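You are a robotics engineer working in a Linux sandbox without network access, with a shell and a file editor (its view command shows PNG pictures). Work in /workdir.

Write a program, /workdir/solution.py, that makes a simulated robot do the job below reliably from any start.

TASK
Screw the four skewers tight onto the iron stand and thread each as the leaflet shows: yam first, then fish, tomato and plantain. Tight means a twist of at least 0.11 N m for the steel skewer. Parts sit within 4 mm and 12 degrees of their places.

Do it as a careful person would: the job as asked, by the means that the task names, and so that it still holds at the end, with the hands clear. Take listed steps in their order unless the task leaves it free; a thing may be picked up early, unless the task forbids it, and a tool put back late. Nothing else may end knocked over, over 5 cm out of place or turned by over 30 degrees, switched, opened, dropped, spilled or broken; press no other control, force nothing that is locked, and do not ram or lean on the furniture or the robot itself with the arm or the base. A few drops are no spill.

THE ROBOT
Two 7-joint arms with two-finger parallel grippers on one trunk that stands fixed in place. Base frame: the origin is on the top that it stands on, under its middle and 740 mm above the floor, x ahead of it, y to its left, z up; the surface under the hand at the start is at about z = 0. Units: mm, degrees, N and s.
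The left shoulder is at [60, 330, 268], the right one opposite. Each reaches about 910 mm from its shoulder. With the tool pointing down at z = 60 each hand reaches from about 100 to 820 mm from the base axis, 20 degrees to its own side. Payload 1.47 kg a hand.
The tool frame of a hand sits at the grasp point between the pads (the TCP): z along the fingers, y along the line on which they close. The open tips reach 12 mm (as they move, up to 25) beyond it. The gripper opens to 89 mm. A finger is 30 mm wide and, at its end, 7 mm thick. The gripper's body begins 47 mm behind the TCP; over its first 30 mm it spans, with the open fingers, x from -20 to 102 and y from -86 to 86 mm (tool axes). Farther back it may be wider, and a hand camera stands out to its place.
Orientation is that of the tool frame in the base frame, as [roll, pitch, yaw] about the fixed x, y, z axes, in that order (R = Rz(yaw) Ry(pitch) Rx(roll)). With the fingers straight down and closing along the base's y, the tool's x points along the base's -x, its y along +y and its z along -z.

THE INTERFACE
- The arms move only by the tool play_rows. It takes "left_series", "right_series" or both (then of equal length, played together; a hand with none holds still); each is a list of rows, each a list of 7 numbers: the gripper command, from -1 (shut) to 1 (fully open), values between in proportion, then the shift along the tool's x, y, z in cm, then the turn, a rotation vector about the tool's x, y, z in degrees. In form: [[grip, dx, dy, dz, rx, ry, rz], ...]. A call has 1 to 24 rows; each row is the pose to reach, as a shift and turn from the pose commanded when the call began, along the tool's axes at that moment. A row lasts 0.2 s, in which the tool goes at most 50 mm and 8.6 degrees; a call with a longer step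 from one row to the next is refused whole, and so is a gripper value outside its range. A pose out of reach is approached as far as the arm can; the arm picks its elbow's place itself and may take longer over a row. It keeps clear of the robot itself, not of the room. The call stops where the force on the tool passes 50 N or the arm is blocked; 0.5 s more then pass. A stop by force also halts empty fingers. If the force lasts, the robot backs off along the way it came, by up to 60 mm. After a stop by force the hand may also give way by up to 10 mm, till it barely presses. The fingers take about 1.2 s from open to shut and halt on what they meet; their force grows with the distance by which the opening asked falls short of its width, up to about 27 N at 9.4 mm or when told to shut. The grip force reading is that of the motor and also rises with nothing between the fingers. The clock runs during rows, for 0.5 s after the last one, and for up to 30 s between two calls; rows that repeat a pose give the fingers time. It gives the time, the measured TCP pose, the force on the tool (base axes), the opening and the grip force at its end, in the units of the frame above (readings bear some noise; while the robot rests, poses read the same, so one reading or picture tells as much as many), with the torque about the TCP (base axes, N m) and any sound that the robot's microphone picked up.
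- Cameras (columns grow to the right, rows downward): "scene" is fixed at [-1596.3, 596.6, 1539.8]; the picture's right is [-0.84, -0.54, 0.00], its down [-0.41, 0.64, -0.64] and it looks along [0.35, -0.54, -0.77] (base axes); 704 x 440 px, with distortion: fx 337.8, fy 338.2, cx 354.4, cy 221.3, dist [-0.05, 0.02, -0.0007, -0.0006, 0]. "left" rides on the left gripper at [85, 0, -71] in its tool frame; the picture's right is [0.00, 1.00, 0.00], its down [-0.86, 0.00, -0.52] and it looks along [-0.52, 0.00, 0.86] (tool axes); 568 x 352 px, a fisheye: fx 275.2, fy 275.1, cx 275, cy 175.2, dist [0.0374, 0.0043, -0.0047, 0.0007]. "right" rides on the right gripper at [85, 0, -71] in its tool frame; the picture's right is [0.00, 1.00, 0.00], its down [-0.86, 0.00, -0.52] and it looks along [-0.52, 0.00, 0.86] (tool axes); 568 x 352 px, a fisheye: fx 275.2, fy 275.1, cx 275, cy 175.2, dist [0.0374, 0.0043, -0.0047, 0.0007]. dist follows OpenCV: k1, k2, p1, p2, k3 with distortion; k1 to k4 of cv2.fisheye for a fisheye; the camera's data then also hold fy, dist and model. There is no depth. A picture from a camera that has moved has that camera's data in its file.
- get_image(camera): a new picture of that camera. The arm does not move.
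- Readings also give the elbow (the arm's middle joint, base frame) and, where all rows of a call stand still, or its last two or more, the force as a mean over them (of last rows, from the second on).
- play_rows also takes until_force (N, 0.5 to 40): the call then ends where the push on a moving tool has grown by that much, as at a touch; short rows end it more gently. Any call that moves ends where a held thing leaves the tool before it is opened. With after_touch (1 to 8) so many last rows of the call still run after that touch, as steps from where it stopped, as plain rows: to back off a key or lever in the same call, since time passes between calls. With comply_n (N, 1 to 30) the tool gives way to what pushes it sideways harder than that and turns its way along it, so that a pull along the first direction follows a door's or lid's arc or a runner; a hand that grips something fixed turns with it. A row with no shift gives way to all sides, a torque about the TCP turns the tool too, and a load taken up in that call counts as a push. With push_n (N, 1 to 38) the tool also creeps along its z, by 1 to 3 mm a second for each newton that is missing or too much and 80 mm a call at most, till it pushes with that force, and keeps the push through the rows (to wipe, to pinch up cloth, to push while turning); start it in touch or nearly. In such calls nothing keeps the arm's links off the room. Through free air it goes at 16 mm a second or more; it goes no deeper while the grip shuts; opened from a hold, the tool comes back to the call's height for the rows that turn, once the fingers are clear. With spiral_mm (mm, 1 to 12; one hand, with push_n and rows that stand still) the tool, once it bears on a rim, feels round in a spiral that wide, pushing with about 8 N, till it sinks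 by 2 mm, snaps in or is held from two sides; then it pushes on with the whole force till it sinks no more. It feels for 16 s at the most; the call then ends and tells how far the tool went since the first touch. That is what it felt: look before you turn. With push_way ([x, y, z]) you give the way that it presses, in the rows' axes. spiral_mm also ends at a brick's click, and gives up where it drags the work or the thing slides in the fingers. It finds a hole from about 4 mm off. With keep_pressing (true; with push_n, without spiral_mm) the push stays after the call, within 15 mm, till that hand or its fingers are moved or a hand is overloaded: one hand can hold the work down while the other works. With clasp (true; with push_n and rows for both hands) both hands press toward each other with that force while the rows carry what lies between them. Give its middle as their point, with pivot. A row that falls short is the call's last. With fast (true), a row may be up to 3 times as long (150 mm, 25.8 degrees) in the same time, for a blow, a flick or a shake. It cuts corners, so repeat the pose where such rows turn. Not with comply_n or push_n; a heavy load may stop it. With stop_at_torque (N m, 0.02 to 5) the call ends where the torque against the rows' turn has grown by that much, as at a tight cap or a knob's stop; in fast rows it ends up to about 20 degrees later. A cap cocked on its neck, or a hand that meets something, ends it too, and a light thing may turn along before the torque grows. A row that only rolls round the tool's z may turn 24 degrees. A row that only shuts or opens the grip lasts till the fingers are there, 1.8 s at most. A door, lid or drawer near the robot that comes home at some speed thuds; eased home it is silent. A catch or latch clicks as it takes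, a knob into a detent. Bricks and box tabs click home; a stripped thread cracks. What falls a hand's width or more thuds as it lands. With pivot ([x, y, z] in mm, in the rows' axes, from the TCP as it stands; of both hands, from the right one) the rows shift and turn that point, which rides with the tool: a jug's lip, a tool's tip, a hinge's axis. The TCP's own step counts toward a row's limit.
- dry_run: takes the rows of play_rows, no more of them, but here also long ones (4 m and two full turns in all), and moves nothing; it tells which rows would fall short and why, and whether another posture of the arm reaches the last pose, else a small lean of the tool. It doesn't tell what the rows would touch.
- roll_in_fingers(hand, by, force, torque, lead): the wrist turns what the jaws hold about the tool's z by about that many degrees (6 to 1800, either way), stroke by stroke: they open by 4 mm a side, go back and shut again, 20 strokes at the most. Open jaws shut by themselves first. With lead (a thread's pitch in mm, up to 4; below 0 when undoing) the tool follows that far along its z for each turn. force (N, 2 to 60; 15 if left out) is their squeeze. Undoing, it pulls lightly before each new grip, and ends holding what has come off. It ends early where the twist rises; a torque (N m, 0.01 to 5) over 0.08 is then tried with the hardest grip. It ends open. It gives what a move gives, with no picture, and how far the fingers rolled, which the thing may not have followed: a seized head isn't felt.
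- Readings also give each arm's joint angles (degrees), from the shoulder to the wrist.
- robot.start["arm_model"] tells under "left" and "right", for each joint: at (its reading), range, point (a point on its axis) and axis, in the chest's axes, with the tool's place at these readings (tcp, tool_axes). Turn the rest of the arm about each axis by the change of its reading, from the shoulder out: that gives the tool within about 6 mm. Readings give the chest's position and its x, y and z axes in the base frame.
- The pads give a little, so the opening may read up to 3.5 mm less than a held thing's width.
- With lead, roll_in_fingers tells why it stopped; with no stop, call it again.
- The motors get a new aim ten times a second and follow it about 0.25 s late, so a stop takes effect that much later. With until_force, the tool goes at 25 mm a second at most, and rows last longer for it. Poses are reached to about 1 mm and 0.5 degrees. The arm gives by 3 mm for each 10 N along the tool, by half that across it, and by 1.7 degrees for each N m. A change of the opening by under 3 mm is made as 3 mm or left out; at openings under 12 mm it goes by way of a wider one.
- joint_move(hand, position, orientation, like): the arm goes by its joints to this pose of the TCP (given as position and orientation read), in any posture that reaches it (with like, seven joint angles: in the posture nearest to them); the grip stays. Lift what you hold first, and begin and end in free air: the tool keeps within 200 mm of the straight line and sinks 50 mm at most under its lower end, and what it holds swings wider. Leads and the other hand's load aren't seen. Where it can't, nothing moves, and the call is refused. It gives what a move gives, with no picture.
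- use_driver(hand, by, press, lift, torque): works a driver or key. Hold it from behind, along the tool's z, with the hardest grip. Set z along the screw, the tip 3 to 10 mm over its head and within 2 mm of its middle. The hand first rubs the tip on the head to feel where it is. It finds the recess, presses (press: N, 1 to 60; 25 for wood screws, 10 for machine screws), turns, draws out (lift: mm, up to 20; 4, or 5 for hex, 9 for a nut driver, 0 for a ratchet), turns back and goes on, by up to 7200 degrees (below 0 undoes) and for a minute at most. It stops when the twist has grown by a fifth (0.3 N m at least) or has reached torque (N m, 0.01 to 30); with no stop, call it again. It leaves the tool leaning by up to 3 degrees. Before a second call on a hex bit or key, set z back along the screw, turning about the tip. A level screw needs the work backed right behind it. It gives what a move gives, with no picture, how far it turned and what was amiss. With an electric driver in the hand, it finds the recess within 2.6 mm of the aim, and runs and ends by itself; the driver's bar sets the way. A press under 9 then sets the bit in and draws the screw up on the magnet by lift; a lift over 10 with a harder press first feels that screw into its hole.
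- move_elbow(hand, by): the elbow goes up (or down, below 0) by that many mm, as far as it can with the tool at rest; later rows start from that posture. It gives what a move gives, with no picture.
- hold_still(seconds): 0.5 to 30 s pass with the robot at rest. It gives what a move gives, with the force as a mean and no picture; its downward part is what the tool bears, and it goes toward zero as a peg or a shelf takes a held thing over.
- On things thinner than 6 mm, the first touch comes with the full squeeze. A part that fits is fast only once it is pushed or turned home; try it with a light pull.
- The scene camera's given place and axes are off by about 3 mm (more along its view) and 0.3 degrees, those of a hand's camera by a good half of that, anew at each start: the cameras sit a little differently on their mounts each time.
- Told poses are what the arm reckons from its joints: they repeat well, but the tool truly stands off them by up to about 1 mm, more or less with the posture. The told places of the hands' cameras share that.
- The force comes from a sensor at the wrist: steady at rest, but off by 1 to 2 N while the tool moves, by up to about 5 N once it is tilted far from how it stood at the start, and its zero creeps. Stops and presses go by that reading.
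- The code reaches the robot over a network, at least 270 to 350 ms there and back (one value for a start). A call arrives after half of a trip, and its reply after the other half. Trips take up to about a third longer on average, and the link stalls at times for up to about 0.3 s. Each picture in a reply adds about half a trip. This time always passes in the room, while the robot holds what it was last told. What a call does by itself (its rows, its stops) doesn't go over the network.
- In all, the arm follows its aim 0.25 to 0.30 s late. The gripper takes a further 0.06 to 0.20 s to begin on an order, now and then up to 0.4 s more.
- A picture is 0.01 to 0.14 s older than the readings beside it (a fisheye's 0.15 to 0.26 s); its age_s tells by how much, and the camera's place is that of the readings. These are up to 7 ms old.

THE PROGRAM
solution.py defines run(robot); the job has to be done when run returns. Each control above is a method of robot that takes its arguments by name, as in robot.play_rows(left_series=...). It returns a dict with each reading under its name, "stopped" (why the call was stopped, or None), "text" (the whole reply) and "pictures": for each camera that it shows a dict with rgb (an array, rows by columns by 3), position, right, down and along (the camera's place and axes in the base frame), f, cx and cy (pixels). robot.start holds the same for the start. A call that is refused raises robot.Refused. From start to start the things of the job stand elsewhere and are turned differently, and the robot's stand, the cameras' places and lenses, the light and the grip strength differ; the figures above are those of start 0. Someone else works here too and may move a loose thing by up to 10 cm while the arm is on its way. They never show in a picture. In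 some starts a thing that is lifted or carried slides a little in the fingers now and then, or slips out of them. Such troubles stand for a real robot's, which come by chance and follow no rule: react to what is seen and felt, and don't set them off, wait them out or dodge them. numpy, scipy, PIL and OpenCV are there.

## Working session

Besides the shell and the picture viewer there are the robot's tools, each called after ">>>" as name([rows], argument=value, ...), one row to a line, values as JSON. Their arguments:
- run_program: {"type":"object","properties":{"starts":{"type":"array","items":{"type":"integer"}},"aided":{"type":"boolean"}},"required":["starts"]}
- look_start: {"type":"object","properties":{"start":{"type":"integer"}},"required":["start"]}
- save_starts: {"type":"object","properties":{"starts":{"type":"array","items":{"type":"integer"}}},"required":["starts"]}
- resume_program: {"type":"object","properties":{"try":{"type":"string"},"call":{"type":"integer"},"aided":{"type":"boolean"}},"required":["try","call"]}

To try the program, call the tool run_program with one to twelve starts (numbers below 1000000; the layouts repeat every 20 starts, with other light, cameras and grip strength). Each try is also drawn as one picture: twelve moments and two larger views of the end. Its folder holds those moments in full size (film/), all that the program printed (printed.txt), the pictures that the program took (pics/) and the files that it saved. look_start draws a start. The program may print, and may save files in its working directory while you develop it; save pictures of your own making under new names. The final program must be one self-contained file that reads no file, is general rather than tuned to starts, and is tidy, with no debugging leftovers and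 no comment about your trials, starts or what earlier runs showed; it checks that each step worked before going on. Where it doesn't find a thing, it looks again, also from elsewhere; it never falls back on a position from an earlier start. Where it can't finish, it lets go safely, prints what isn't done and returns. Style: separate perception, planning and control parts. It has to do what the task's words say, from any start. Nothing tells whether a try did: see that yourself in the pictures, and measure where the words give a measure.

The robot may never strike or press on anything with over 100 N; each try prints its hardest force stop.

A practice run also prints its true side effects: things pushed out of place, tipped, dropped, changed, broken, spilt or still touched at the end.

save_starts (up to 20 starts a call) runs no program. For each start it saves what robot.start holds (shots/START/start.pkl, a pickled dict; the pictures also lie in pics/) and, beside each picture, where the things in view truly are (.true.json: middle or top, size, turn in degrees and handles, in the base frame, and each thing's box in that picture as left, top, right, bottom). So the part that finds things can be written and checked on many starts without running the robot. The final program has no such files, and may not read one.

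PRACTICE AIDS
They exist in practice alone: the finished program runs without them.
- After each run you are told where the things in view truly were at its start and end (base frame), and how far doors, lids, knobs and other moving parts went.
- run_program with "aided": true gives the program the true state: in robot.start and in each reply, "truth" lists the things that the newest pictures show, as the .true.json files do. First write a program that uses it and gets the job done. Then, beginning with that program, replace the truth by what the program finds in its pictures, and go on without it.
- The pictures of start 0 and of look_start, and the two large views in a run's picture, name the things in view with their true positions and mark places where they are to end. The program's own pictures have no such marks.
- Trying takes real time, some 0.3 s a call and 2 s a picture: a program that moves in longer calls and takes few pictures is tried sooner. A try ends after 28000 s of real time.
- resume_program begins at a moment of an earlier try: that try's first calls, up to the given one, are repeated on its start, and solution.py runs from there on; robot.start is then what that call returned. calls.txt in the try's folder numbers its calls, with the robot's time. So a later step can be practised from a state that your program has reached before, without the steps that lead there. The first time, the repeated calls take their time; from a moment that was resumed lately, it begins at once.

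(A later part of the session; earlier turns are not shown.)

```bash
cd /workdir && cat src/p3_parts.py
```

```text
# ---- loose skewers and pieces of food --------------------------------------------------


LEAST_OUTLINE = {YAM: 0.55, FISH: 0.33, TOMATO: 0.75, PLANTAIN: 0.6}


@dataclass(eq=False)
class Skewer:
    place: np.ndarray
    quality: float
    floor: float = TRAY_FLOOR


@dataclass(eq=False)
class Piece:
    food: Food
    place: np.ndarray
    yaw: float
    quality: float
    pinkness: float
    floor: float = TRAY_FLOOR


def steel_image(view):
    """Light where steel shows against the teal tray, the dark stand or shade."""
    return 2 * view.red - view.logs[..., 1]


def ring_colours(view, centre, radii, z):
    """Log colours (n, 3) on rings round a centre."""
    rings = centre + np.array(radii)[:, None, None] * heading(np.arange(0, 360, 10))
    return view.sample(lifted(rings, z), view.logs)[0].reshape(-1, 3)


def tints(logs):
    """Warmth (red over green) and yellowness (green over blue) of log colours."""
    return logs[..., 0] - logs[..., 1], logs[..., 1] - logs[..., 2]


def find_standing_skewers(view, near, reach, floor=TRAY_FLOOR):
    """The upright skewers, found by the tops of their feet."""
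    steel, z = steel_image(view), floor + FOOT_HEIGHT
    places, votes = ring_votes(view, steel, near, reach, z, (FOOT_RADIUS - 3, FOOT_RADIUS + 3), 0.35, 1.5)
    found = []
    for guess in peaks(places, votes, 0.55, 13):
        centre, quality = fit_disc(view, steel, guess, z, FOOT_RADIUS, 0.25)
        warmth, yellowness = tints(np.median(ring_colours(view, centre, [6.0, 8.0], z), 0))
        around = np.percentile(tints(ring_colours(view, centre, [15.0], z))[0], 75)
        if quality > 0.55 and -0.09 < warmth < 0.25 and yellowness < 0.35 and around < warmth - 0.05:
            found.append(Skewer(centre, quality, floor))
    return found


def food_round(view, hole, z, pale):
    """The food whose colours lie round a hole (or None), and how pink it is. Pale flesh is taken as told."""
    warmths, yellows = tints(ring_colours(view, hole, [5.0, 7.0, 9.0, 11.0], z))
    if np.percentile(warmths - yellows, 75) > 0.45:
        return TOMATO, 0.0
    logs = ring_colours(view, hole, [6.5, 8.0, 9.5, 11.0], z)
    warmths, yellows = tints(logs)
    red, warmth, yellowness = np.median(logs[:, 0]), np.median(warmths), np.median(yellows)
    if np.mean(np.abs(logs[:, 0] - red) < 0.4) < 0.88 or warmth < -0.05 or yellowness < 0:
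        return None, 0.0
    glare = (np.exp(red) / 261) ** 4
    marbling = np.percentile(warmths, 90) - np.percentile(warmths, 10)
    return PLANTAIN if warmth + yellowness > 0.85 - 0.37 * glare else pale, float(warmth + 2 * marbling - yellowness)


def side_outline(food, yaws):
    """Points and outward normals (yaws, n, 2) round a piece, in four runs of equal length."""
    angles = np.arange(-41.25, 315, 7.5)
    if not food.square:
        normals = heading(angles + yaws[:, None])
        return food.width / 2 * normals, normals
    sides = np.round(angles / 90) * 90 + yaws[:, None]
    along = wrap(angles, 90) / 45 * 11.0
    return 15.2 * heading(sides) + along[:, None] * heading(sides + 90), heading(sides)


def fit_outline(view, food, centre, floor):
    """The turn of a piece, and how much of its outline shows (0 to 1)."""
    yaws = np.arange(-45.0, 45.0, 3.0) if food.square else np.zeros(1)
    points, normals = side_outline(food, yaws)
    facing = np.sum(normals * (view.place[:2] - centre - points), -1) / (view.place[2] - floor)
    if food is TOMATO:
        z = floor + food.height / 2 - 5.5 * np.tanh(facing)
    else:
        z = np.where(facing > 0, floor + 3, floor + food.height - 3)
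    steps = np.stack([edge_step(view, view.logs, centre + points + slack * normals, normals, z, 1.5)
                      for slack in (-1.5, -0.5, 0.5, 1.5)])
    if food is FISH:
        warmth, yellowness = tints(steps)
        strength = np.tanh((warmth - yellowness) / 0.15)
    else:
        strength = np.tanh(np.linalg.norm(steps, axis=-1) / 0.45)
    scores = strength.reshape(4, len(yaws), 4, -1).mean(3).max(0).mean(1)
    scores = ndimage.gaussian_filter1d(scores, 2.0, mode="wrap")
    return float(yaws[np.argmax(scores)]), float(scores.max())


def fit_hole(view, near, top):
    return fit_disc(view, -view.red, near, top - 1.0, HOLE_RADIUS, 0.25)


def find_pieces(view, near, reach, pale, floor=TRAY_FLOOR):
    """The pieces of food that lie with their holes upright."""
    z = floor + 22.0
    places, votes = ring_votes(view, view.red, near, reach, z, (7.0, 1.0), 0.4, 1.25)
    found = []
    for guess in peaks(places, votes, 0.7, 13):
        food, pinkness = food_round(view, guess, z, pale)
        if food is None:
            continue
        top = floor + food.height
        centre, hole = fit_hole(view, view.on_level(view.pixels(at(guess, z)), top - 1), top)
        if hole < 0.75:
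            continue
        yaw, outline = fit_outline(view, food, centre, floor)
        if outline > LEAST_OUTLINE[food]:
            found.append(Piece(food, centre, yaw, hole + outline, pinkness, floor))
    return found


def slide_of_held(view, offset):
    """How far a held piece has slid down from the tool offset of its top's middle, and how well its hole shows."""
    fits = []
    for slide in (0.0, 4.0, 8.0, 12.0):
        top = view.from_tool(offset + slide * UP)
        centre, quality = fit_hole(view, top, top[2])
        fits.append((quality, view.to_tool(at(centre, top[2] - 1.0))))
    quality, seen = max(fits, key=lambda fit: fit[0])
    camera = view.to_tool(view.place)
    hole = camera + (seen - camera) * (offset[0] - camera[0]) / (seen[0] - camera[0])
    return hole[2] - 1.0 - offset[2], quality


def colour_match(logs, food):
    """Which of these log colours could be this food's."""
    warmth, yellowness = tints(logs)
    if food is TOMATO:
        return warmth > 0.9
    if food is PLANTAIN:
        return (yellowness > 0.6) & (warmth > 0.1) & (warmth < 0.85)
    if food is FISH:
        return (warmth > 0.03) & (warmth < 0.7) & (yellowness < warmth + 0.1)
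    return (warmth > -0.05) & (warmth < 0.3) & (yellowness > warmth + 0.1) & (yellowness < 0.6)


def shows_on_skewer(view, food, stud, top):
    """The share of a ring round a skewer, at the height of a piece's top, that has the food's colour."""
    radii, z = ([8.0, 10.0, 12.0], top - 7) if food is TOMATO else ([6.0, 8.5, 11.0], top)
    logs = ring_colours(view, stud, radii, z)
    dish = np.percentile(ring_colours(view, stud, [20.0, 24.0], BOSS_TOP)[:, 0], 25)
    return float(np.mean(colour_match(logs, food) & (logs[:, 0] > dish + 0.5)))
```

```bash
cd /workdir && cat src/p4_plan.py src/p5_hand.py
```

```text
# ======================================================================================
# Planning
# ======================================================================================

SHOULDERS = {"left": np.array([60.0, 330.0]), "right": np.array([60.0, -330.0])}
USUAL_YAW = {"left": 90.0, "right": -90.0}
OTHER_SIDE = {"left": "right", "right": "left"}

TRAVEL_HEIGHT = 192.0
WRIST_BEHIND_TCP = 247.0
PAD_MIDDLE = np.array([0.0, 0.0, 16.0])
PAD_CORNER = np.array([-15.0, 0.0, 25.0])

# The skewers go on from the far side, so that the leaning hand always has a free way to the next foot.
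MOUNTING_ORDER = (2, 3, 1, 0)
FOOT_LEAN, FOOT_OPENING, FOOT_GRIP_HEIGHT, FOOT_STROKE = 45.0, 36.0, 18.5, 20.0

NUDGES = np.array([(0, 0), (1, 0), (-1, 0), (0, 1), (0, -1), (1, 1), (-1, -1), (1, -1), (-1, 1),
                   (2, 0), (-2, 0), (0, 2), (0, -2)], float)


@dataclass
class Pose:
    position: np.ndarray
    yaw: float
    lean: float = 0.0

    @property
    def axes(self):
        return hand_axes(self.yaw, self.lean)

    def point(self, offset):
        return self.position + self.axes @ offset

    def shifted(self, vector):
        return Pose(self.position + vector, self.yaw, self.lean)

    def at_height(self, z):
        return Pose(at(self.position, z), self.yaw, self.lean)

    def towards(self, goal, share):
        return Pose(self.position + share * (goal.position - self.position),
                    self.yaw + share * (goal.yaw - self.yaw), self.lean + share * (goal.lean - self.lean))


@dataclass
class Grip:
    thing: object
    pose: Pose
    opening: float
    merit: float


def pose_putting(offset, point, yaw, lean=0.0):
    """The pose that puts a point of the tool frame on a place."""
    return Pose(point - hand_axes(yaw, lean) @ offset, yaw, lean)


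def middle_yaw(side, place):
    """The yaw at which the wrist stands in the middle of its range over a place."""
    return bearing(place[:2] - SHOULDERS[side]) + 2 * USUAL_YAW[side]


def wrist_yaws(side, place, yaws):
    """Those of the yaws that the wrist can take over a place, counted as its range runs."""
    middle = middle_yaw(side, place)
    return [middle + off for off in wrap(np.asarray(yaws, float) - middle) if abs(off) <= 160]


def wrist_radius(side, pose):
    return apart(pose.point(np.array([0.0, 0.0, -WRIST_BEHIND_TCP])), SHOULDERS[side])


@lru_cache(maxsize=None)
def hand_skin(gap):
    """Points on the outside of the hand, in its tool frame."""
    points = []
    for low, high in hand_boxes(gap):
        lines = [np.linspace(a, b, int((b - a) / 5) + 2) for a, b in zip(low, high)]
        grid = np.stack(np.meshgrid(*lines), -1).reshape(-1, 3)
        points.append(grid[((grid == low) | (grid == high)).any(1)])
    return np.concatenate(points)


def clearance(pose, gap, posts):
    """The least distance between the hand and posts, each an upright cylinder (x, y, radius, top)."""
    skin = pose.position + hand_skin(gap) @ pose.axes.T
    least = 50.0
    for x, y, radius, top in posts:
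        low = skin[skin[:, 2] < top + least]
        if len(low):
            aside, above = np.hypot(low[:, 0] - x, low[:, 1] - y) - radius, low[:, 2] - top
            least = min(least, np.hypot(np.maximum(aside, 0), np.maximum(above, 0)).min())
    return least


def posts_of(thing):
    if isinstance(thing, Skewer):
        return [(*thing.place, FOOT_RADIUS, thing.floor + FOOT_HEIGHT),
                (*thing.place, ROD_RADIUS, thing.floor + SKEWER_LENGTH)]
    return [(*thing.place, thing.food.width / 2 + 2 * thing.food.square, thing.floor + thing.food.height)]


def posts_of_stand(stand, stack_tops):
    posts = [(*stand.centre, RIM_RADIUS, RIM_HEIGHT)]
    for index, top in enumerate(stack_tops):
        if top is not None:
            posts += [(*stand.stud(index), ROD_RADIUS, MOUNTED_TIP), (*stand.stud(index), 18.0, top)]
    return posts


def piece_grip_pose(piece, yaw, lean):
    """The pads round a piece, with their lowest corner 3 mm over its floor."""
    slope = np.radians(abs(lean))
    return pose_putting(PAD_MIDDLE, at(piece.place, piece.floor + 2 + 9 * np.cos(slope) + 15 * np.sin(slope)), yaw, lean)


def piece_grips(side, piece, posts):
    """The ways to take a piece. The hand leans only for one that lies too near its shoulder for an upright hand."""
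    yaws = piece.yaw + np.arange(0, 360, 90) if piece.food.square else np.arange(0, 360, 15)
    distance = apart(piece.place, SHOULDERS[side])
    grips = []
    for lean in (0.0,) if distance > 235 else (0.0, -12.0, -18.0, -24.0, -30.0):
        for yaw in wrist_yaws(side, piece.place, yaws):
            pose = piece_grip_pose(piece, yaw, lean)
            if wrist_radius(side, pose) < (228 if lean else 205):
                continue
            for slack in (14.0, 9.0):
                room = clearance(pose, piece.food.width + slack, posts)
                if room > 0.5:
                    merit = (min(room, 5) + slack / 2 - abs(lean) / 2 + min(distance, 235) / 20 + distance / 500
                             - abs(yaw - USUAL_YAW[side] * (2 if lean else 1)) / 90)
                    grips.append(Grip(piece, pose, piece.food.width + slack, merit))
                    break
    return grips


def threading_yaw(side, stand, index, grip_yaw):
    """The yaw that sets a piece square to the stand, and as nearly as may be the way round that it lay."""
    yaws = wrist_yaws(side, stand.stud(index), stand.yaw + np.arange(0, 360, 90))
    return min(yaws, key=lambda yaw: (abs(wrap(yaw - grip_yaw, 180)) > 45, abs(yaw - 0.8 * USUAL_YAW[side])))


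def foot_grip_pose(stud, yaw, z=FOOT_GRIP_HEIGHT):
    """The leaning hand passes the rod and reaches the skewer's foot with the corners of its pads."""
    return pose_putting(PAD_CORNER, at(stud, z), yaw, FOOT_LEAN)


def foot_grip_yaw(side, stud, posts):
    """The yaw at which a tightening stroke begins, so that it has room all the way."""
    def merit(yaw):
        room = min(clearance(foot_grip_pose(stud, yaw - turned), FOOT_OPENING, posts) for turned in (0, FOOT_STROKE))
        return min(room, 12.0) - abs(yaw - USUAL_YAW[side]) / 20

    return max(USUAL_YAW[side] + np.arange(-40.0, 41.0, 5.0), key=merit)


def clear_height(start, end, posts, margin):
    """The top of the highest post within a margin of the way between two places."""
    way = np.linspace(start[:2], end[:2], 60)
    return max([top for x, y, radius, top in posts if np.hypot(*(way - (x, y)).T).min() < radius + margin], default=0.0)


# ======================================================================================
# Control
# ======================================================================================

FULL_OPENING = 89.0
ROWS_A_CALL = 24
EASY_POSTURE = [13, -21, 0, 123, 0, 78, -167]


class Setback(Exception):
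    """A step went wrong in a way that another try may mend."""


class Hand:
    """One arm with its gripper and camera. It keeps the commanded pose, to which all rows refer."""

    def __init__(self, robot, side):
        self.robot, self.side = robot, side
        self.read(robot.start)
        self.opening = min(self.gap, FULL_OPENING)
        self.aim = Pose(self.position, 0.0)
        self.settled = True
        self.adopt_measured()
        picture = robot.start["pictures"][side]
        self.mount = Mount(self.axes.T @ (picture["position"] - self.position), camera_axes(picture) @ self.axes)

    def read(self, reply):
        def reading(name):
            return np.array(reply[f"{self.side}_{name}"], float)

        self.position, self.axes = reading("position"), turn("xyz", reading("orientation"))
        self.force, self.moment, self.joints = reading("force"), reading("moment"), reading("joint angles")
        self.gap, self.squeeze = float(reading("finger_gap")), float(reading("finger_force"))

    def adopt_measured(self):
        upright = self.axes @ hand_axes(0.0)
        yaw = self.aim.yaw + wrap(bearing(upright[:2, 1]) - 90 - self.aim.yaw)
        self.aim = Pose(self.position, yaw, bearing([upright[2, 2], -upright[2, 0]]))
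        self.aim_axes = self.axes

    def point(self, offset):
        """Where the readings put a point of the tool frame."""
        return self.position + self.axes @ offset

    def holds(self):
        return self.squeeze > 1.0 and self.gap > self.opening + 0.6 and self.gap > 2.5

    def rows(self, poses):
        grip = 2 * self.opening / FULL_OPENING - 1
        rows = [[grip, *self.aim_axes.T @ (pose.position - self.aim.position) / 10,
                 *Rotation.from_matrix(self.aim_axes.T @ pose.axes).as_rotvec(degrees=True)] for pose in poses]
        return {f"{self.side}_series": np.round(rows, 4).tolist()}

    def play(self, poses, touch=None):
        """Play one call of rows. Tells whether they ran to their end or were stopped by the touch asked for."""
        reply = self.robot.play_rows(**self.rows(poses), **({"until_force": touch} if touch else {}))
        self.read(reply)
        stop, last = reply["stopped"], poses[-1]
        self.settled = not stop and len(poses) > 1 and poses[-2] is last
        if stop and "as much as was asked" in stop:
            line = last.position - self.aim.position
            share = (self.position - self.aim.position) @ line / max(line @ line, 1e-6)
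            self.aim = self.aim.towards(last, float(np.clip(share, 0, 1)))
            self.aim_axes = self.aim.axes
            return False
        self.aim, self.aim_axes = last, last.axes
        twist = np.degrees(Rotation.from_matrix(self.aim_axes.T @ self.axes).magnitude())
        if stop or "out of reach" in reply["text"] or np.linalg.norm(self.position - last.position) > 6 or twist > 4:
            self.adopt_measured()
            raise Setback(f"the {self.side} hand {stop or 'fell short of its pose'}")
        return True

    def move(self, goal, pace=35.0, turn_pace=8.0, touch=None, settle=False):
        """Go straight to a pose. With touch (N), stop at a push that large. Tells whether the hand got there."""
        start = self.aim
        count = int(max(np.linalg.norm(goal.position - start.position) / pace,
                        np.hypot(goal.yaw - start.yaw, goal.lean - start.lean) / turn_pace)) + 1
        poses = [start.towards(goal, (row + 1) / count) for row in range(count)]
        poses += poses[-1:] * (2 * settle)
        return all(self.play(poses[row:row + ROWS_A_CALL], touch) for row in range(0, len(poses), ROWS_A_CALL))

    def shift(self, vector, **manner):
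        return self.move(self.aim.shifted(vector), **manner)

    def to_height(self, z, **manner):
        return self.move(self.aim.at_height(z), **manner)

    def rise(self, z=TRAVEL_HEIGHT):
        if self.aim.position[2] < z - 1:
            self.to_height(z)

    def travel(self, goal, opening=None, height=TRAVEL_HEIGHT):
        """Up, across above the skewers' tips, and down."""
        if apart(goal.position, self.aim.position) > 4 or abs(goal.yaw - self.aim.yaw) > 6:
            self.rise(height)
        self.opening = opening or self.opening
        if goal.position[2] < min(height, self.aim.position[2]) - 1:
            self.move(goal.at_height(min(height, self.aim.position[2])))
        self.move(goal, settle=True)

    def roll(self, degrees, shift):
        """Turn the upright hand round its own axis; the yaw grows by these degrees."""
        self.move(Pose(self.aim.position + shift, self.aim.yaw + degrees), turn_pace=23.0)

    def rest(self):
        if not self.settled:
            self.play([self.aim] * 2)

    def set_opening(self, opening):
        self.opening = opening
        self.play([self.aim])

    def trim(self, offset, place, tolerance=0.5):
        """Bring a point of the tool frame over a place, as closely as the joints allow."""
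        for _ in range(3):
            self.rest()
            error = place[:2] - self.point(offset)[:2]
            if np.linalg.norm(error) < tolerance:
                return
            self.shift(at(0.8 * error, 0.0), settle=True)

    def look(self):
        self.rest()
        picture = self.robot.get_image(camera=self.side)["pictures"][self.side]
        return View(picture, self.position, self.gap, self.mount)

    def look_from(self, pose, **way):
        self.travel(pose, **way)
        return self.look()

    def untangle(self):
        """Bring an arm that stands with its elbow swung over into the usual posture."""
        if abs(self.joints[2]) > 90:
            goal = Pose(at((420.0, 0.75 * SHOULDERS[self.side][1]), 320.0), 0.0)
            self.read(self.robot.joint_move(hand=self.side, position=goal.position.tolist(),
                                            orientation=[180.0, 0.0, 180.0], like=EASY_POSTURE))
            self.aim, self.aim_axes, self.settled = goal, goal.axes, False

    def twist_about(self, place):
        """The torque on the tool about the upright axis through a place."""
        return self.moment[2] + np.cross(self.position - at(place, 0.0), self.force)[2] / 1000
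```

```bash
cd /workdir && cat src/p6_job.py
```

```text
# ======================================================================================
# The job
# ======================================================================================

TRIES = 5
TIGHT, SURELY_TIGHT = 0.11, 0.15
ROD_OPENING, ROD_GRIP_HEIGHT = 28.0, 91.0
ENGAGED = BOSS_TOP + 5.5
LOWEST_OVER_SKEWER = MOUNTED_TIP - 40.0

SURVEY_HEIGHT = 240.0
SURVEY_PLACES = {"left": [(330, 160), (330, 30)], "right": [(330, -390), (330, -270), (330, -110)]}
SECOND_SURVEY_PLACES = {"left": [(270, 250), (270, 120), (270, -10), (360, 60)],
                        "right": [(300, -480), (280, -350), (280, -220), (360, -300)]}
PARKING = {"left": Pose(np.array([330.0, 350.0, 260.0]), 90.0), "right": Pose(np.array([330.0, -520.0, 260.0]), -90.0)}


def ground_in_sight(view):
    """The middle of the ground that a camera sees past the fingers."""
    return view.from_tool(np.array([-20.0, 0.0, 0.0]))[:2]


def kind_of(thing):
    return getattr(thing, "food", Skewer)


def merged(things):
    """One of each thing that several views show: of the kind that most of them tell, the one seen best."""
    things, kept = sorted(things, key=lambda thing: -thing.quality), []
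    while things:
        same = [thing for thing in things if apart(thing.place, things[0].place) < 16]
        kinds = [kind_of(thing) for thing in same]
        kept.append(max(same, key=lambda thing: kinds.count(kind_of(thing))))
        things = [thing for thing in things if thing not in same]
    return kept


def nearest(things, place, within):
    return min((thing for thing in things if apart(thing.place, place) < within),
               key=lambda thing: apart(thing.place, place), default=None)


class Job:
    def __init__(self, robot):
        self.hands = {side: Hand(robot, side) for side in SHOULDERS}
        self.stands = {}
        self.loose = []
        self.pale = {}
        self.stacks = [None] * 4
        self.twists = [0.0] * 4
        self.refused = []
        self.taken_at = {}
        self.free_places = []

    # ---- what is known -----------------------------------------------------------------

    def stack_tops(self):
        return [None if stack is None else BOSS_TOP + FOOT_HEIGHT + sum(food.height for food in stack)
                for stack in self.stacks]

    def posts(self, hand, but=None):
        return posts_of_stand(self.stands[hand.side], self.stack_tops()) + [
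            post for thing in self.loose if thing is not but for post in posts_of(thing)]

    def all_of(self, kind):
        return [thing for thing in self.loose if kind_of(thing) is kind]

    def side_of(self, place):
        return "left" if place[1] > self.stands["right"].centre[1] else "right"

    def use(self, side):
        """The hand of this side, with the other one out of its way."""
        self.park(self.hands[OTHER_SIDE[side]])
        return self.hands[side]

    def park(self, hand):
        if apart(hand.aim.position, PARKING[hand.side].position) > 5:
            hand.travel(PARKING[hand.side], height=SURVEY_HEIGHT)

    # ---- looking -----------------------------------------------------------------------

    def survey_views(self, hand, again=False):
        places, yaw = (SECOND_SURVEY_PLACES, 0.0) if again else (SURVEY_PLACES, USUAL_YAW[hand.side])
        poses = [Pose(at(place, SURVEY_HEIGHT), yaw) for place in places[hand.side]]
        for pose in poses:
            pose.yaw = middle_yaw(hand.side, pose.position) + np.clip(yaw - middle_yaw(hand.side, pose.position), -160, 160)
        return [hand.look_from(pose, opening=FULL_OPENING) for pose in poses]

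    def things_in(self, view, near, reach, side):
        found = find_pieces(view, near, reach, self.pale[side])
        if None in self.stacks:
            found += find_standing_skewers(view, near, reach)
        centre = self.stands[side].centre
        return [thing for thing in found if apart(thing.place, centre) > RIM_RADIUS + 5]

    def take_stock(self, side, views):
        """Replace what is known of the loose things on one side of the stand by what these views show."""
        found = merged(thing for view in views for thing in self.things_in(view, ground_in_sight(view), 220, side))
        self.loose = [thing for thing in self.loose if self.side_of(thing.place) != side]
        self.loose += [thing for thing in found if self.side_of(thing.place) == side]

    def survey(self, side, again=False):
        hand = self.use(side)
        self.take_stock(side, self.survey_views(hand) + (self.survey_views(hand, True) if again else []))

    def find_stand(self, hand, views):
        for again in (False, True):
            views = self.survey_views(hand, True) if again else views
            for view in reversed(views):
                centre = locate_stand(view, ground_in_sight(view), 180.0)
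                if centre is not None:
                    return centre
        raise Setback("the stand is nowhere to be seen")

    def calibrate(self, hand, near):
        """Measure the camera's seat on the hand, and the stand as this hand reckons it."""
        usual = USUAL_YAW[hand.side]
        for low in (130.0, 150.0, 170.0):
            stations = ((low + 90, usual), (low, 1.94 * usual), (low, usual), (low, 0.0))
            views = [hand.look_from(Pose(at(near, z), yaw), height=z) for z, yaw in stations]
            fit = fit_camera_mount(views, near)
            if fit is not None:
                hand.mount.error, centre = fit
                self.stands[hand.side] = Stand(centre, stand_yaw(views, centre, 0.0, 45.0, self.stack_tops())[0])
                return
            near = self.find_stand(hand, views)
        raise Setback(f"the {hand.side} camera shows no clear rim of the stand")

    def first_look(self):
        for hand in self.hands.values():
            hand.untangle()
        views, centre = {}, None
        for side in ("right", "left"):
            hand = self.use(side)
            views[side] = self.survey_views(hand)
            centre = self.find_stand(hand, views[side]) if centre is None else centre
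            self.calibrate(hand, centre)
            for view in views[side]:
                view.correct(hand.mount.error)

        def pinkness(side):
            self.pale[side] = YAM
            self.take_stock(side, views[side])
            return np.median([piece.pinkness for piece in self.all_of(YAM) if self.side_of(piece.place) == side] or [0])

        self.pale[max(views, key=pinkness)] = FISH
        for side in views:
            self.take_stock(side, views[side])
        if any(len(self.all_of(kind)) != 4 for kind in (Skewer, *LAYERS)):
            for side in views:
                self.survey(side, again=True)

    def sight_stand(self, hand, height=TRAVEL_HEIGHT):
        """Measure the stand afresh from over its middle, following it if it has been moved."""
        stand = self.stands[hand.side]
        for attempt in range(4):
            poses = [Pose(at(stand.centre, height + 20 * attempt), share * USUAL_YAW[hand.side]) for share in (0.2, 1.0)]
            views = [hand.look_from(pose, height=height) for pose in poses]
            centres = [centre for centre in (locate_stand(view, stand.centre, 130.0) for view in views)
                       if centre is not None]
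            if not centres:
                continue
            moved, stand.centre = apart(np.mean(centres, 0), stand.centre), np.mean(centres, 0)
            if moved < 10 and len(centres) == 2:
                stand.yaw = stand_yaw(views, stand.centre, stand.yaw, 44.0, self.stack_tops())[0]
                return
        raise Setback("the stand doesn't show clearly")

    def stand_is_in_place(self, hand, view):
        stand = self.stands[hand.side]
        centre = locate_stand(view, stand.centre)
        return centre is not None and apart(centre, stand.centre) < 2.0

    def confirm(self, hand, thing):
        """Look at a thing from above it. Tells whether it is still there; if not, the side is surveyed again."""
        found = self.things_in(hand.look(), thing.place, 90, hand.side)
        self.loose += [other for other in found if nearest(self.loose, other.place, 16) is None]
        match = nearest([other for other in found if kind_of(other) is kind_of(thing)], thing.place, 6)
        if match is None:
            print("A part is no longer where it was seen; looking for it again.")
            self.survey(hand.side)
            return False
        vars(thing).update(vars(match))
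        return True

    # ---- skewers -----------------------------------------------------------------------

    def take_skewer(self, hand):
        """Grip the skewer nearest to the stand by its rod. Gives the tool offset of its foot's underside."""
        for _ in range(TRIES):
            if not self.all_of(Skewer):
                self.survey(hand.side, again=True)
            skewer = nearest(self.all_of(Skewer), self.stands[hand.side].centre, np.inf)
            if skewer is None:
                break
            hand.travel(Pose(at(skewer.place, 175.0), USUAL_YAW[hand.side]), opening=ROD_OPENING)
            if self.confirm(hand, skewer):
                return self.grip_rod(hand, skewer)
        raise Setback("no loose skewer is in sight")

    def grip_rod(self, hand, skewer):
        hand.move(Pose(at(skewer.place, 165.0), hand.aim.yaw))
        if not hand.to_height(skewer.floor + ROD_GRIP_HEIGHT, pace=5, touch=4.0):
            raise Setback("the fingers met something on their way down to a skewer")
        hand.trim(np.zeros(3), skewer.place, 0.7)
        hand.set_opening(0.0)
        view = hand.look()
        if not hand.holds():
            raise Setback("the fingers missed the skewer")
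        self.loose.remove(skewer)
        self.taken_at[hand.side] = hand.aim
        centre, quality = fit_disc(view, steel_image(view), skewer.place, skewer.floor + FOOT_HEIGHT, FOOT_RADIUS, 0.25)
        place = (centre + skewer.place) / 2 if quality > 0.5 else skewer.place
        return view.to_tool(at(place, skewer.floor)) * [1, 0, 1]

    def feel_down(self, hand, foot, place):
        """Lower a held skewer at a place till it goes no farther; gives the height of its foot there."""
        hand.rise(STUD_TOP + 11 + foot[2])
        if not hand.move(pose_putting(foot, at(place, STUD_TOP + 10), hand.aim.yaw), pace=5, touch=4.0, settle=True):
            return hand.point(foot)[2]
        hand.trim(foot, place)
        for _ in range(3):
            before = hand.point(foot)[2]
            hand.to_height(BOSS_TOP - 2 + foot[2], pace=2, touch=2.5)
            if hand.point(foot)[2] < ENGAGED or hand.point(foot)[2] > before - 0.7:
                break
        if not hand.holds():
            raise Setback("the skewer slipped out of the fingers")
        return hand.point(foot)[2]

    def seat_skewer(self, hand, index, foot):
        """Carry a held skewer to a stud and set its foot over the thread."""
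        stand = self.stands[hand.side]
        height = max(175.0, clear_height(hand.position, stand.stud(index), self.posts(hand), 20.0) + foot[2] + 20)
        view = hand.look_from(pose_putting(foot, at(stand.stud(index), 70.0), USUAL_YAW[hand.side]), height=height)
        if not hand.holds():
            raise Setback("the skewer slipped out of the fingers")
        if not self.stand_is_in_place(hand, view):
            self.sight_stand(hand, 250.0)
            hand.travel(pose_putting(foot, at(stand.stud(index), 70.0), USUAL_YAW[hand.side]), height=250.0)
        stud = stand.stud(index)
        if self.feel_down(hand, foot, stud) < ENGAGED:
            return
        # Well off the stud's middle the foot rests on its top, which shows how far the rod has slid in the fingers.
        foot = foot + [0, 0, np.clip(self.feel_down(hand, foot, stud + (6.0, 0.0)) - STUD_TOP, 0, 25)]
        if not any(self.feel_down(hand, foot, stud + 1.2 * nudge) < ENGAGED for nudge in NUDGES):
            raise Setback("the skewer's foot doesn't go over the stud")

    def spin_down(self, hand, index, strokes):
        """Run a seated skewer down its thread by the rod, yielding to its side forces between the strokes."""
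        stud = self.stands[hand.side].stud(index)
        if hand.holds():
            stud = (stud + hand.position[:2]) / 2
            hand.set_opening(16.0)
            del self.taken_at[hand.side]
        else:
            hand.travel(Pose(at(stud, 175.0), USUAL_YAW[hand.side]), opening=16.0)
        if not hand.move(Pose(at(stud, MOUNTED_TIP - 31), USUAL_YAW[hand.side]), pace=5, touch=4.0):
            hand.to_height(max(hand.aim.position[2], MOUNTED_TIP - 31) + 3)
        free = hand.force
        hand.roll(middle_yaw(hand.side, stud) + 130 - hand.aim.yaw, np.zeros(3))
        for stroke in range(strokes):
            hand.set_opening(0.0)
            if not hand.holds():
                raise Setback("the skewer isn't between the fingers")
            push = hand.force - free
            hand.roll(-260.0, np.zeros(3))
            push = np.clip(push + hand.force - free, -8, 8)
            hand.set_opening(16.0)
            hand.roll(260.0 if stroke < strokes - 1 else USUAL_YAW[hand.side] - hand.aim.yaw, at(0.15 * push, -0.5))

    def turn_foot(self, hand, stud, steps):
        """One tightening stroke with a fresh grip on the foot; gives the greatest twist that it met."""
        start = hand.twist_about(stud)
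        hand.set_opening(0.0)
        if hand.gap < 2 * FOOT_RADIUS - 5:
            raise Setback("the fingers missed the skewer's foot")
        twists = []
        for step in steps:
            hand.move(pose_putting(PAD_CORNER, hand.aim.point(PAD_CORNER), hand.aim.yaw - step, FOOT_LEAN), turn_pace=2.5)
            twists.append(hand.twist_about(stud))
        hand.set_opening(FOOT_OPENING)
        zeros = start + (hand.twist_about(stud) - start) * np.cumsum(steps) / sum(steps)
        return float(np.max(twists - zeros))

    def tighten(self, hand, index):
        """The rod is too thin to carry the twist, so the leaning hand takes the foot. Gives the twist reached."""
        stud = self.stands[hand.side].stud(index)
        others = [post for post in self.posts(hand)[1:] if apart(post, stud) > 5]
        yaw = foot_grip_yaw(hand.side, stud, others)
        hand.rise(185.0)
        hand.opening = FOOT_OPENING
        hand.move(foot_grip_pose(stud, yaw, 165.0))
        hand.move(foot_grip_pose(stud, yaw, 45.0), pace=20)
        twists = []
        try:
            for grip in range(7):
                if not hand.move(foot_grip_pose(stud, yaw), pace=5, touch=None if grip else 6.0):
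                    raise Setback("the hand met something on its way to the skewer's foot")
                hand.trim(PAD_CORNER, stud, 0.8)
                loose = max(twists, default=0.0) < 0.06 and grip != 1
                twists.append(self.turn_foot(hand, stud, [FOOT_STROKE] if loose else [4.0] * 3))
                if grip and max(twists[1:]) >= SURELY_TIGHT or grip == 3 and max(twists) < 0.06:
                    break
        finally:
            hand.set_opening(FOOT_OPENING)
            hand.shift(150.0 * UP)
            hand.move(Pose(at(stud, 200.0), USUAL_YAW[hand.side]))
        return max(twists)

    def mount(self, index):
        hand = self.use("left")
        if self.stacks[index] is None:
            self.seat_skewer(hand, index, self.take_skewer(hand))
            self.stacks[index] = []
            self.spin_down(hand, index, 6)
        else:
            self.sight_stand(hand)
            self.spin_down(hand, index, 3)
        self.twists[index] = self.tighten(hand, index)
        self.sight_stand(hand)
        if self.twists[index] < TIGHT:
            raise Setback(f"the skewer takes only {self.twists[index]:.2f} N m")

    # ---- food --------------------------------------------------------------------------

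    def best_grip(self, hand, pieces):
        grips = [grip for piece in pieces for grip in piece_grips(hand.side, piece, self.posts(hand, but=piece))]
        for grip in sorted(grips, key=lambda grip: -grip.merit):
            if not any(apart(grip.pose.position, pose.position) < 4 and abs(grip.pose.yaw - pose.yaw) < 40
                       and grip.pose.lean == pose.lean for pose in self.refused):
                return grip
        return None

    def approach_piece(self, food):
        """Bring a hand over the piece of this food that is best to take; gives the hand and its grip."""
        for _ in range(2 * TRIES):
            if not self.all_of(food):
                for side in SHOULDERS:
                    self.survey(side, again=True)
            if not self.all_of(food):
                raise Setback(f"no loose {food.name} is in sight")
            hand = self.use(self.side_of(self.all_of(food)[0].place))
            grip = self.best_grip(hand, self.all_of(food))
            if grip is None:
                break
            hand.travel(grip.pose.shifted(64.0 * UP), opening=grip.opening)
            if self.confirm(hand, grip.thing):
                closer = self.best_grip(hand, [grip.thing])
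                if closer and abs(closer.pose.yaw - grip.pose.yaw) < 20 and closer.pose.lean == grip.pose.lean:
                    return hand, closer
        raise Setback(f"the hand finds no way to take a piece of {food.name}")

    def close_gently(self, hand, food):
        """Close in steps till the pads press with a few newtons, which leaves no dent. Fish is wider one way."""
        for short in ([-3.2] if food is FISH else []) + [0.0, 0.7, 1.5]:
            if hand.opening - (food.gentle_opening - short) < 3:
                hand.set_opening(food.width + 4)
            hand.set_opening(food.gentle_opening - short)
            if hand.squeeze > 2.5:
                return
        raise Setback(f"the fingers closed on no {food.name}")

    def grip_piece(self, hand, grip):
        """Go down round a piece and close the fingers on it."""
        piece, low = grip.thing, grip.pose.position[2]
        hand.opening = grip.opening
        self.refused.append(grip.pose)
        hand.move(grip.pose.shifted(32.0 * UP), settle=True)
        hand.trim(PAD_MIDDLE, piece.place, 1.0)
        if not hand.to_height(low, pace=5, touch=4.0):
            if hand.position[2] > low + 8:
                raise Setback(f"the fingers met something on their way down to the {piece.food.name}")
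            hand.shift(1.5 * UP)
        self.refused.pop()
        self.close_gently(hand, piece.food)
        self.loose.remove(piece)
        self.taken_at[hand.side] = hand.aim

    def hole_in_hand(self, hand, piece):
        """The tool offset of the middle of a gripped piece's top."""
        view, top = hand.look(), piece.floor + piece.food.height
        expected = view.from_tool(view.to_tool(at(piece.place, top)) * [1, 0, 1])
        hole, quality = fit_hole(view, expected, top)
        if quality < 0.55:
            raise Setback(f"the hole of the gripped {piece.food.name} doesn't show")
        place = (hole + piece.place) / 2 if apart(hole, expected) < 2 else hole
        return view.to_tool(at(place, top)) * [1, 0, 1]

    def set_down(self, hand, pose):
        """Lower what the hand holds till it stands or the hand is at this pose, and let go."""
        hand.move(pose.shifted(-1.0 * UP), pace=4, touch=3.0)
        hand.set_opening(hand.gap + 14)
        del self.taken_at[hand.side]
        hand.rise()

    def bring_within_reach(self, hand, grip):
        """Move a piece that only a leaning hand can take to a place where another one lay."""
        piece = grip.thing
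        places = [place for place in self.free_places if nearest(self.loose, place, 45) is None
                  and self.side_of(place) == hand.side and apart(place, SHOULDERS[hand.side]) > 225]
        if not places:
            raise Setback(f"there is no free place for the {piece.food.name}")
        place = min(places, key=lambda place: apart(place, piece.place))
        self.grip_piece(hand, grip)
        goal = hand.aim.shifted(at(place - piece.place, TRAY_FLOOR - piece.floor))
        hand.travel(goal.shifted(40.0 * UP), height=goal.position[2] + 40)
        self.set_down(hand, goal)
        self.loose.append(replace(piece, place=place, floor=TRAY_FLOOR))

    def take_piece(self, food):
        hand, grip = self.approach_piece(food)
        if grip.pose.lean:
            self.bring_within_reach(hand, grip)
            return self.take_piece(food)
        self.grip_piece(hand, grip)
        if grip.thing.floor == TRAY_FLOOR:
            self.free_places.append(grip.thing.place)
        return hand, self.hole_in_hand(hand, grip.thing)

    def lower_over_tip(self, hand, underside, release):
        """Lower a held piece round the rod. Tells whether the tip went into its hole."""
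        free = hand.force
        for _ in range(6):
            if hand.to_height(release, pace=5, touch=2.5):
                return True
            push, depth = hand.force - free, MOUNTED_TIP - hand.point(underside)[2]
            if push[2] > 1.5 and not 7 < depth < 18:
                break
            hand.shift(at(np.clip(0.4 * push[:2], -1, 1), 0.0))
        return depth >= 18

    def slip_on(self, hand, index, food, hole):
        """Carry a held piece to a skewer, lower it round the rod as far as the hand can follow, and let go."""
        stand = self.stands[hand.side]
        yaw = threading_yaw(hand.side, stand, index, hand.aim.yaw)
        view = hand.look_from(pose_putting(hole, at(stand.stud(index), 0.0), yaw).at_height(TRAVEL_HEIGHT))
        if not hand.holds():
            raise Setback(f"the {food.name} slipped out of the fingers")
        slide, quality = slide_of_held(view, hole)
        underside = hole + [0, 0, food.height + (np.clip(slide, 0, 16) if quality > 0.5 else 0)]
        if not self.stand_is_in_place(hand, view):
            self.sight_stand(hand)
            yaw = threading_yaw(hand.side, stand, index, yaw)
        release = max(LOWEST_OVER_SKEWER, self.stack_tops()[index] + 1.5 + underside[2])
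        for nudge in NUDGES:
            place = stand.stud(index) + 2.5 * nudge
            hand.move(pose_putting(underside, at(place, MOUNTED_TIP + 8), yaw), pace=15, settle=True)
            hand.trim(underside, place, 0.7)
            if self.lower_over_tip(hand, underside, release):
                hand.set_opening(food.width + 9)
                del self.taken_at[hand.side]
                return
            hand.rise(MOUNTED_TIP + 8 + underside[2])
        raise Setback(f"the {food.name} doesn't go over the skewer's tip")

    def sits_on_skewer(self, hand, index, food):
        stud, top = self.stands[hand.side].stud(index), self.stack_tops()[index] + food.height
        poses = hand.aim.at_height(TRAVEL_HEIGHT), Pose(at(stud, TRAVEL_HEIGHT), 0.2 * USUAL_YAW[hand.side])
        return any(shows_on_skewer(hand.look_from(pose), food, stud, top) > 0.62 for pose in poses)

    def thread(self, index, food):
        hand, hole = self.take_piece(food)
        self.slip_on(hand, index, food, hole)
        if not self.sits_on_skewer(hand, index, food):
            raise Setback(f"the {food.name} doesn't show on its skewer")
        self.stacks[index].append(food)

    # ---- the whole ---------------------------------------------------------------------

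    def free_hands(self):
        """Put what a hand still holds back where it was taken, open the fingers and lift the hands."""
        for hand in self.hands.values():
            pose = self.taken_at.get(hand.side)
            if pose is not None and hand.holds():
                hand.travel(pose.shifted(25.0 * UP), height=250.0)
                self.set_down(hand, pose)
            self.taken_at.pop(hand.side, None)
            if hand.aim.position[2] < TRAVEL_HEIGHT:
                hand.set_opening(max(hand.opening, hand.gap + 10 * hand.holds()))
                hand.rise()

    def persist(self, step, *arguments):
        """Try a step till it works, looking round afresh after each setback. Tells whether it worked."""
        for attempt in range(TRIES):
            try:
                if attempt:
                    self.free_hands()
                    for side in self.pale:
                        self.survey(side)
                step(*arguments)
                return True
            except Setback as setback:
                print(f"Setback: {setback}.")
        return False

    def thread_layer(self, food):
        below = list(LAYERS[:LAYERS.index(food)])
        side = self.side_of(self.all_of(food)[0].place) if self.all_of(food) else "left"
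        self.persist(lambda: self.sight_stand(self.use(side)))
        for index in MOUNTING_ORDER:
            if self.stacks[index] == below:
                self.persist(self.thread, index, food)

    def work(self):
        if not self.persist(self.first_look):
            return
        for index in MOUNTING_ORDER:
            self.persist(self.mount, index)
        for food in LAYERS:
            self.thread_layer(food)

    def leave(self):
        self.free_hands()
        for hand in self.hands.values():
            self.park(hand)

    def undone(self):
        for number, index in enumerate(MOUNTING_ORDER, 1):
            stack = self.stacks[index]
            if stack is None:
                yield f"skewer {number} is not on the stand"
                continue
            if self.twists[index] < TIGHT:
                yield f"skewer {number} is not tight"
            if len(stack) < len(LAYERS):
                yield f"skewer {number} lacks " + ", ".join(food.name for food in LAYERS[len(stack):])


def run(robot):
    job = Job(robot)
    for part in (job.work, job.leave):
        try:
            part()
        except (Setback, robot.Refused) as trouble:
            print(f"Stopped: {trouble}.")
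    undone = list(job.undone())
    twists = ", ".join(f"{job.twists[index]:.2f}" for index in MOUNTING_ORDER)
    print("Not done: " + "; ".join(undone) + "." if undone else f"Done. The skewers took {twists} N m.")
```

```bash
cd /workdir && cat dev/harness.py && cat dev/rv.py && ls runs/019_start422 && ls runs | tail -20
```

```text
# ---------------- development harness (never in the final program) ----------------
import json as _json, time as _time, traceback as _tb, builtins as _b
_LOG = open('log.txt', 'w'); _META = []; _S = {'truth': None, 't': 0, 'n': 0, 'ctx': []}
np.set_printoptions(suppress=True, precision=1, linewidth=200)
def _log(*a): _b.print('%6.1f #%d' % (_S['t'], _S['n']), *a, file=_LOG, flush=True)
def print(*a): _log('PRINT', *a); _b.print(*a)
class _Robot:
    def __init__(s, r): s.r = r; s.start = r.start; s.Refused = r.Refused; _S['truth'] = r.start.get('truth')
    def __getattr__(s, n):
        f = getattr(s.r, n)
        def call(**k):
            _S['n'] += 1
            r = f(**k); _S['t'] = r.get('t', _S['t']); _S['truth'] = r.get('truth', _S['truth'])
            if r.get('stopped') and 'as much' not in r['stopped']: _log('STOP', r['stopped'][:120])
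            for l in r['text'].split('\n'):
                if 'heard' in l or 'out of reach' in l or 'fall short' in l: _log('TEXT', l[:200])
            return r
        return call
def _short(x):
    if isinstance(x, Hand): return x.side
    if isinstance(x, Food): return x.name
    if isinstance(x, Grip): return 'Grip(%s %s lean %d open %d)' % (_short(x.thing), round(x.pose.yaw), x.pose.lean, x.opening)
    if isinstance(x, Piece): return '%s@%s/%.0f q%.2f' % (x.food.name, x.place, x.yaw, x.quality) + ('' if x.floor == 4 else ' floor %.1f' % x.floor)
    if isinstance(x, Skewer): return 'sk@%s q%.2f' % (x.place, x.quality)
    if isinstance(x, Pose): return 'Pose(%s %.0f %.0f)' % (x.position, x.yaw, x.lean)
    if isinstance(x, View): return 'view'
    if isinstance(x, (tuple, list)): return '(' + ', '.join(_short(y) for y in x) + ')'
    if isinstance(x, float): return '%.2f' % x
    return str(x)
def _trace(owner, name, after=None, quiet=False):
    f = getattr(owner, name) if isinstance(owner, type) else owner[name]
    def g(*a, **k):
        _S['ctx'].append(name)
        try: r = f(*a, **k)
        finally: _S['ctx'].pop()
        if not quiet: _log(name, _short(a[1:]), '->', _short(r), after(*a) if after else '')
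        return r
    setattr(owner, name, g) if isinstance(owner, type) else owner.__setitem__(name, g)
def _true(n): return [t for t in _S['truth'] or [] if n in t['name']]
def _stand(job, hand, *a):
    s = job.stands[hand.side]; t = _true('stand')
    return '%s %.2f' % (s.centre, s.yaw) + (' err %s %.1f' % (s.centre - t[0]['centre'][:2], wrap(s.yaw - t[0]['yaw'], 90)) if t else '') + (' mount %s' % hand.mount.error if a and not np.isscalar(a[0]) else '')
def _state(job, hand, *a): return 'pos %s F %s gap %.1f sq %.1f q %s' % (hand.position, hand.force, hand.gap, hand.squeeze, hand.joints.round().astype(int))
_look = Hand.look
def _look2(h):
    v = _look(h)
    _META.append(dict(tag=_S['ctx'][-1] if _S['ctx'] else '', side=h.side, p=h.position.tolist(), R=h.axes.tolist(), gap=h.gap, t=_S['t'], n=_S['n'], mount=[h.mount.place.tolist(), h.mount.axes.tolist(), h.mount.error.tolist()], truth=[{k: t.get(k) for k in ('name', 'centre', 'yaw', 'tilt')} for t in _S['truth'] or []]))
    return v
Hand.look = _look2
for _n in ('calibrate', 'sight_stand'): _trace(Job, _n, _stand)
for _n in ('first_look', 'survey'): _trace(Job, _n, lambda j, *a: '%d: %s' % (len(j.loose), _short(sorted(j.loose, key=_short))))
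for _n in ('grip_rod', 'feel_down', 'spin_down', 'grip_piece', 'hole_in_hand', 'lower_over_tip', 'set_down'): _trace(Job, _n, _state)
for _n in ('turn_foot', 'tighten', 'confirm', 'stand_is_in_place', 'sits_on_skewer', 'bring_within_reach'): _trace(Job, _n)
for _n in ('survey_views', 'seat_skewer', 'slip_on'): _trace(Job, _n, quiet=True)
for _n in ('slide_of_held', 'shows_on_skewer'): _trace(globals(), _n)
_run = run
def run(robot):
    try: _run(_Robot(robot))
    except Exception: _log(_tb.format_exc()); raise
    finally: _json.dump(_META, open('meta.json', 'w')); _log('END cpu %.0f' % _time.process_time())
"""views of runs made with the harness"""
import sys, os, glob, json, numpy as np, cv2, functools
sys.path.insert(0, '/workdir/dev')
src = ''.join(open(f).read() for f in sorted(glob.glob('/workdir/src/p*.py')))
open('/workdir/dev/_all.py', 'w').write(src)
from _all import *
np.set_printoptions(suppress=True, precision=2, linewidth=200, legacy='1.25')
@functools.cache
def meta(d):
    if not d.startswith('/'): d = glob.glob('/workdir/runs/' + d)[-1]
    M = json.load(open(d + '/meta.json'))
    F = sorted([f for f in glob.glob(d + '/pics/*.png') if not os.path.basename(f).startswith('000')], key=lambda f: int(os.path.basename(f).split('_')[0]))
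    F = F[-len(M):] if len(F) > len(M) else F
    for m, f in zip(M, F):
        m['file'] = f; m['run'] = d; m['p'] = np.array(m['p']); m['R'] = np.array(m['R'])
        m['err'] = np.array([k for k in M if k['side'] == m['side']][-1]['mount'][2])
    return M[:len(F)]
def mkview(m):
    d = json.load(open(m['file'][:-4] + '.json')); d['rgb'] = cv2.imread(m['file'])[:, :, ::-1]
    v = View(d, m['p'], m['gap'], Mount(np.array(m['mount'][0]), np.array(m['mount'][1]), m['err'])); v.rgb = d['rgb'].astype(np.float32)
    return v
def atcall(d, n): return min(meta(d), key=lambda m: abs(m['n'] - n))
def tr(m, n): return [t for t in m['truth'] if n in t['name']]
def save(name, ims, cols, scale=1):
    h = max(i.shape[0] for i in ims); w = max(i.shape[1] for i in ims)
    ims = [np.pad(np.clip(i if i.ndim == 3 else np.dstack([i] * 3), 0, 255).astype(np.uint8), ((0, h - i.shape[0] + 1), (0, w - i.shape[1] + 1), (0, 0))) for i in ims]
    while len(ims) % cols: ims.append(np.zeros_like(ims[0]))
    im = np.vstack([np.hstack(ims[i:i + cols]) for i in range(0, len(ims), cols)])
    cv2.imwrite('/workdir/pics/' + name, cv2.resize(im, None, fx=scale, fy=scale, interpolation=cv2.INTER_CUBIC if scale > 1 else cv2.INTER_AREA)[:, :, ::-1])
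if __name__ == '__main__':
    ims = []
    for a in sys.argv[1:]:
        d, ns = a.split(':')
        for n in ns.split(','): m = atcall(d, int(n)); print(m['file'], m['tag'], m['p']); ims.append(cv2.imread(m['file'])[:, :, ::-1])
    save('a.png', ims, 2 if len(ims) < 5 else 3)
calls.txt
film
film.png
log.txt
meta.json
pics
printed.txt
solution.py
015_start312
015_start313
015_start314
015_start315
015_start316
015_start317
017_start300
017_start309
018_start401
018_start409
019_start420
019_start421
019_start422
019_start423
019_start425
019_start427
019_start429
019_start430
019_start431
019_start432
```

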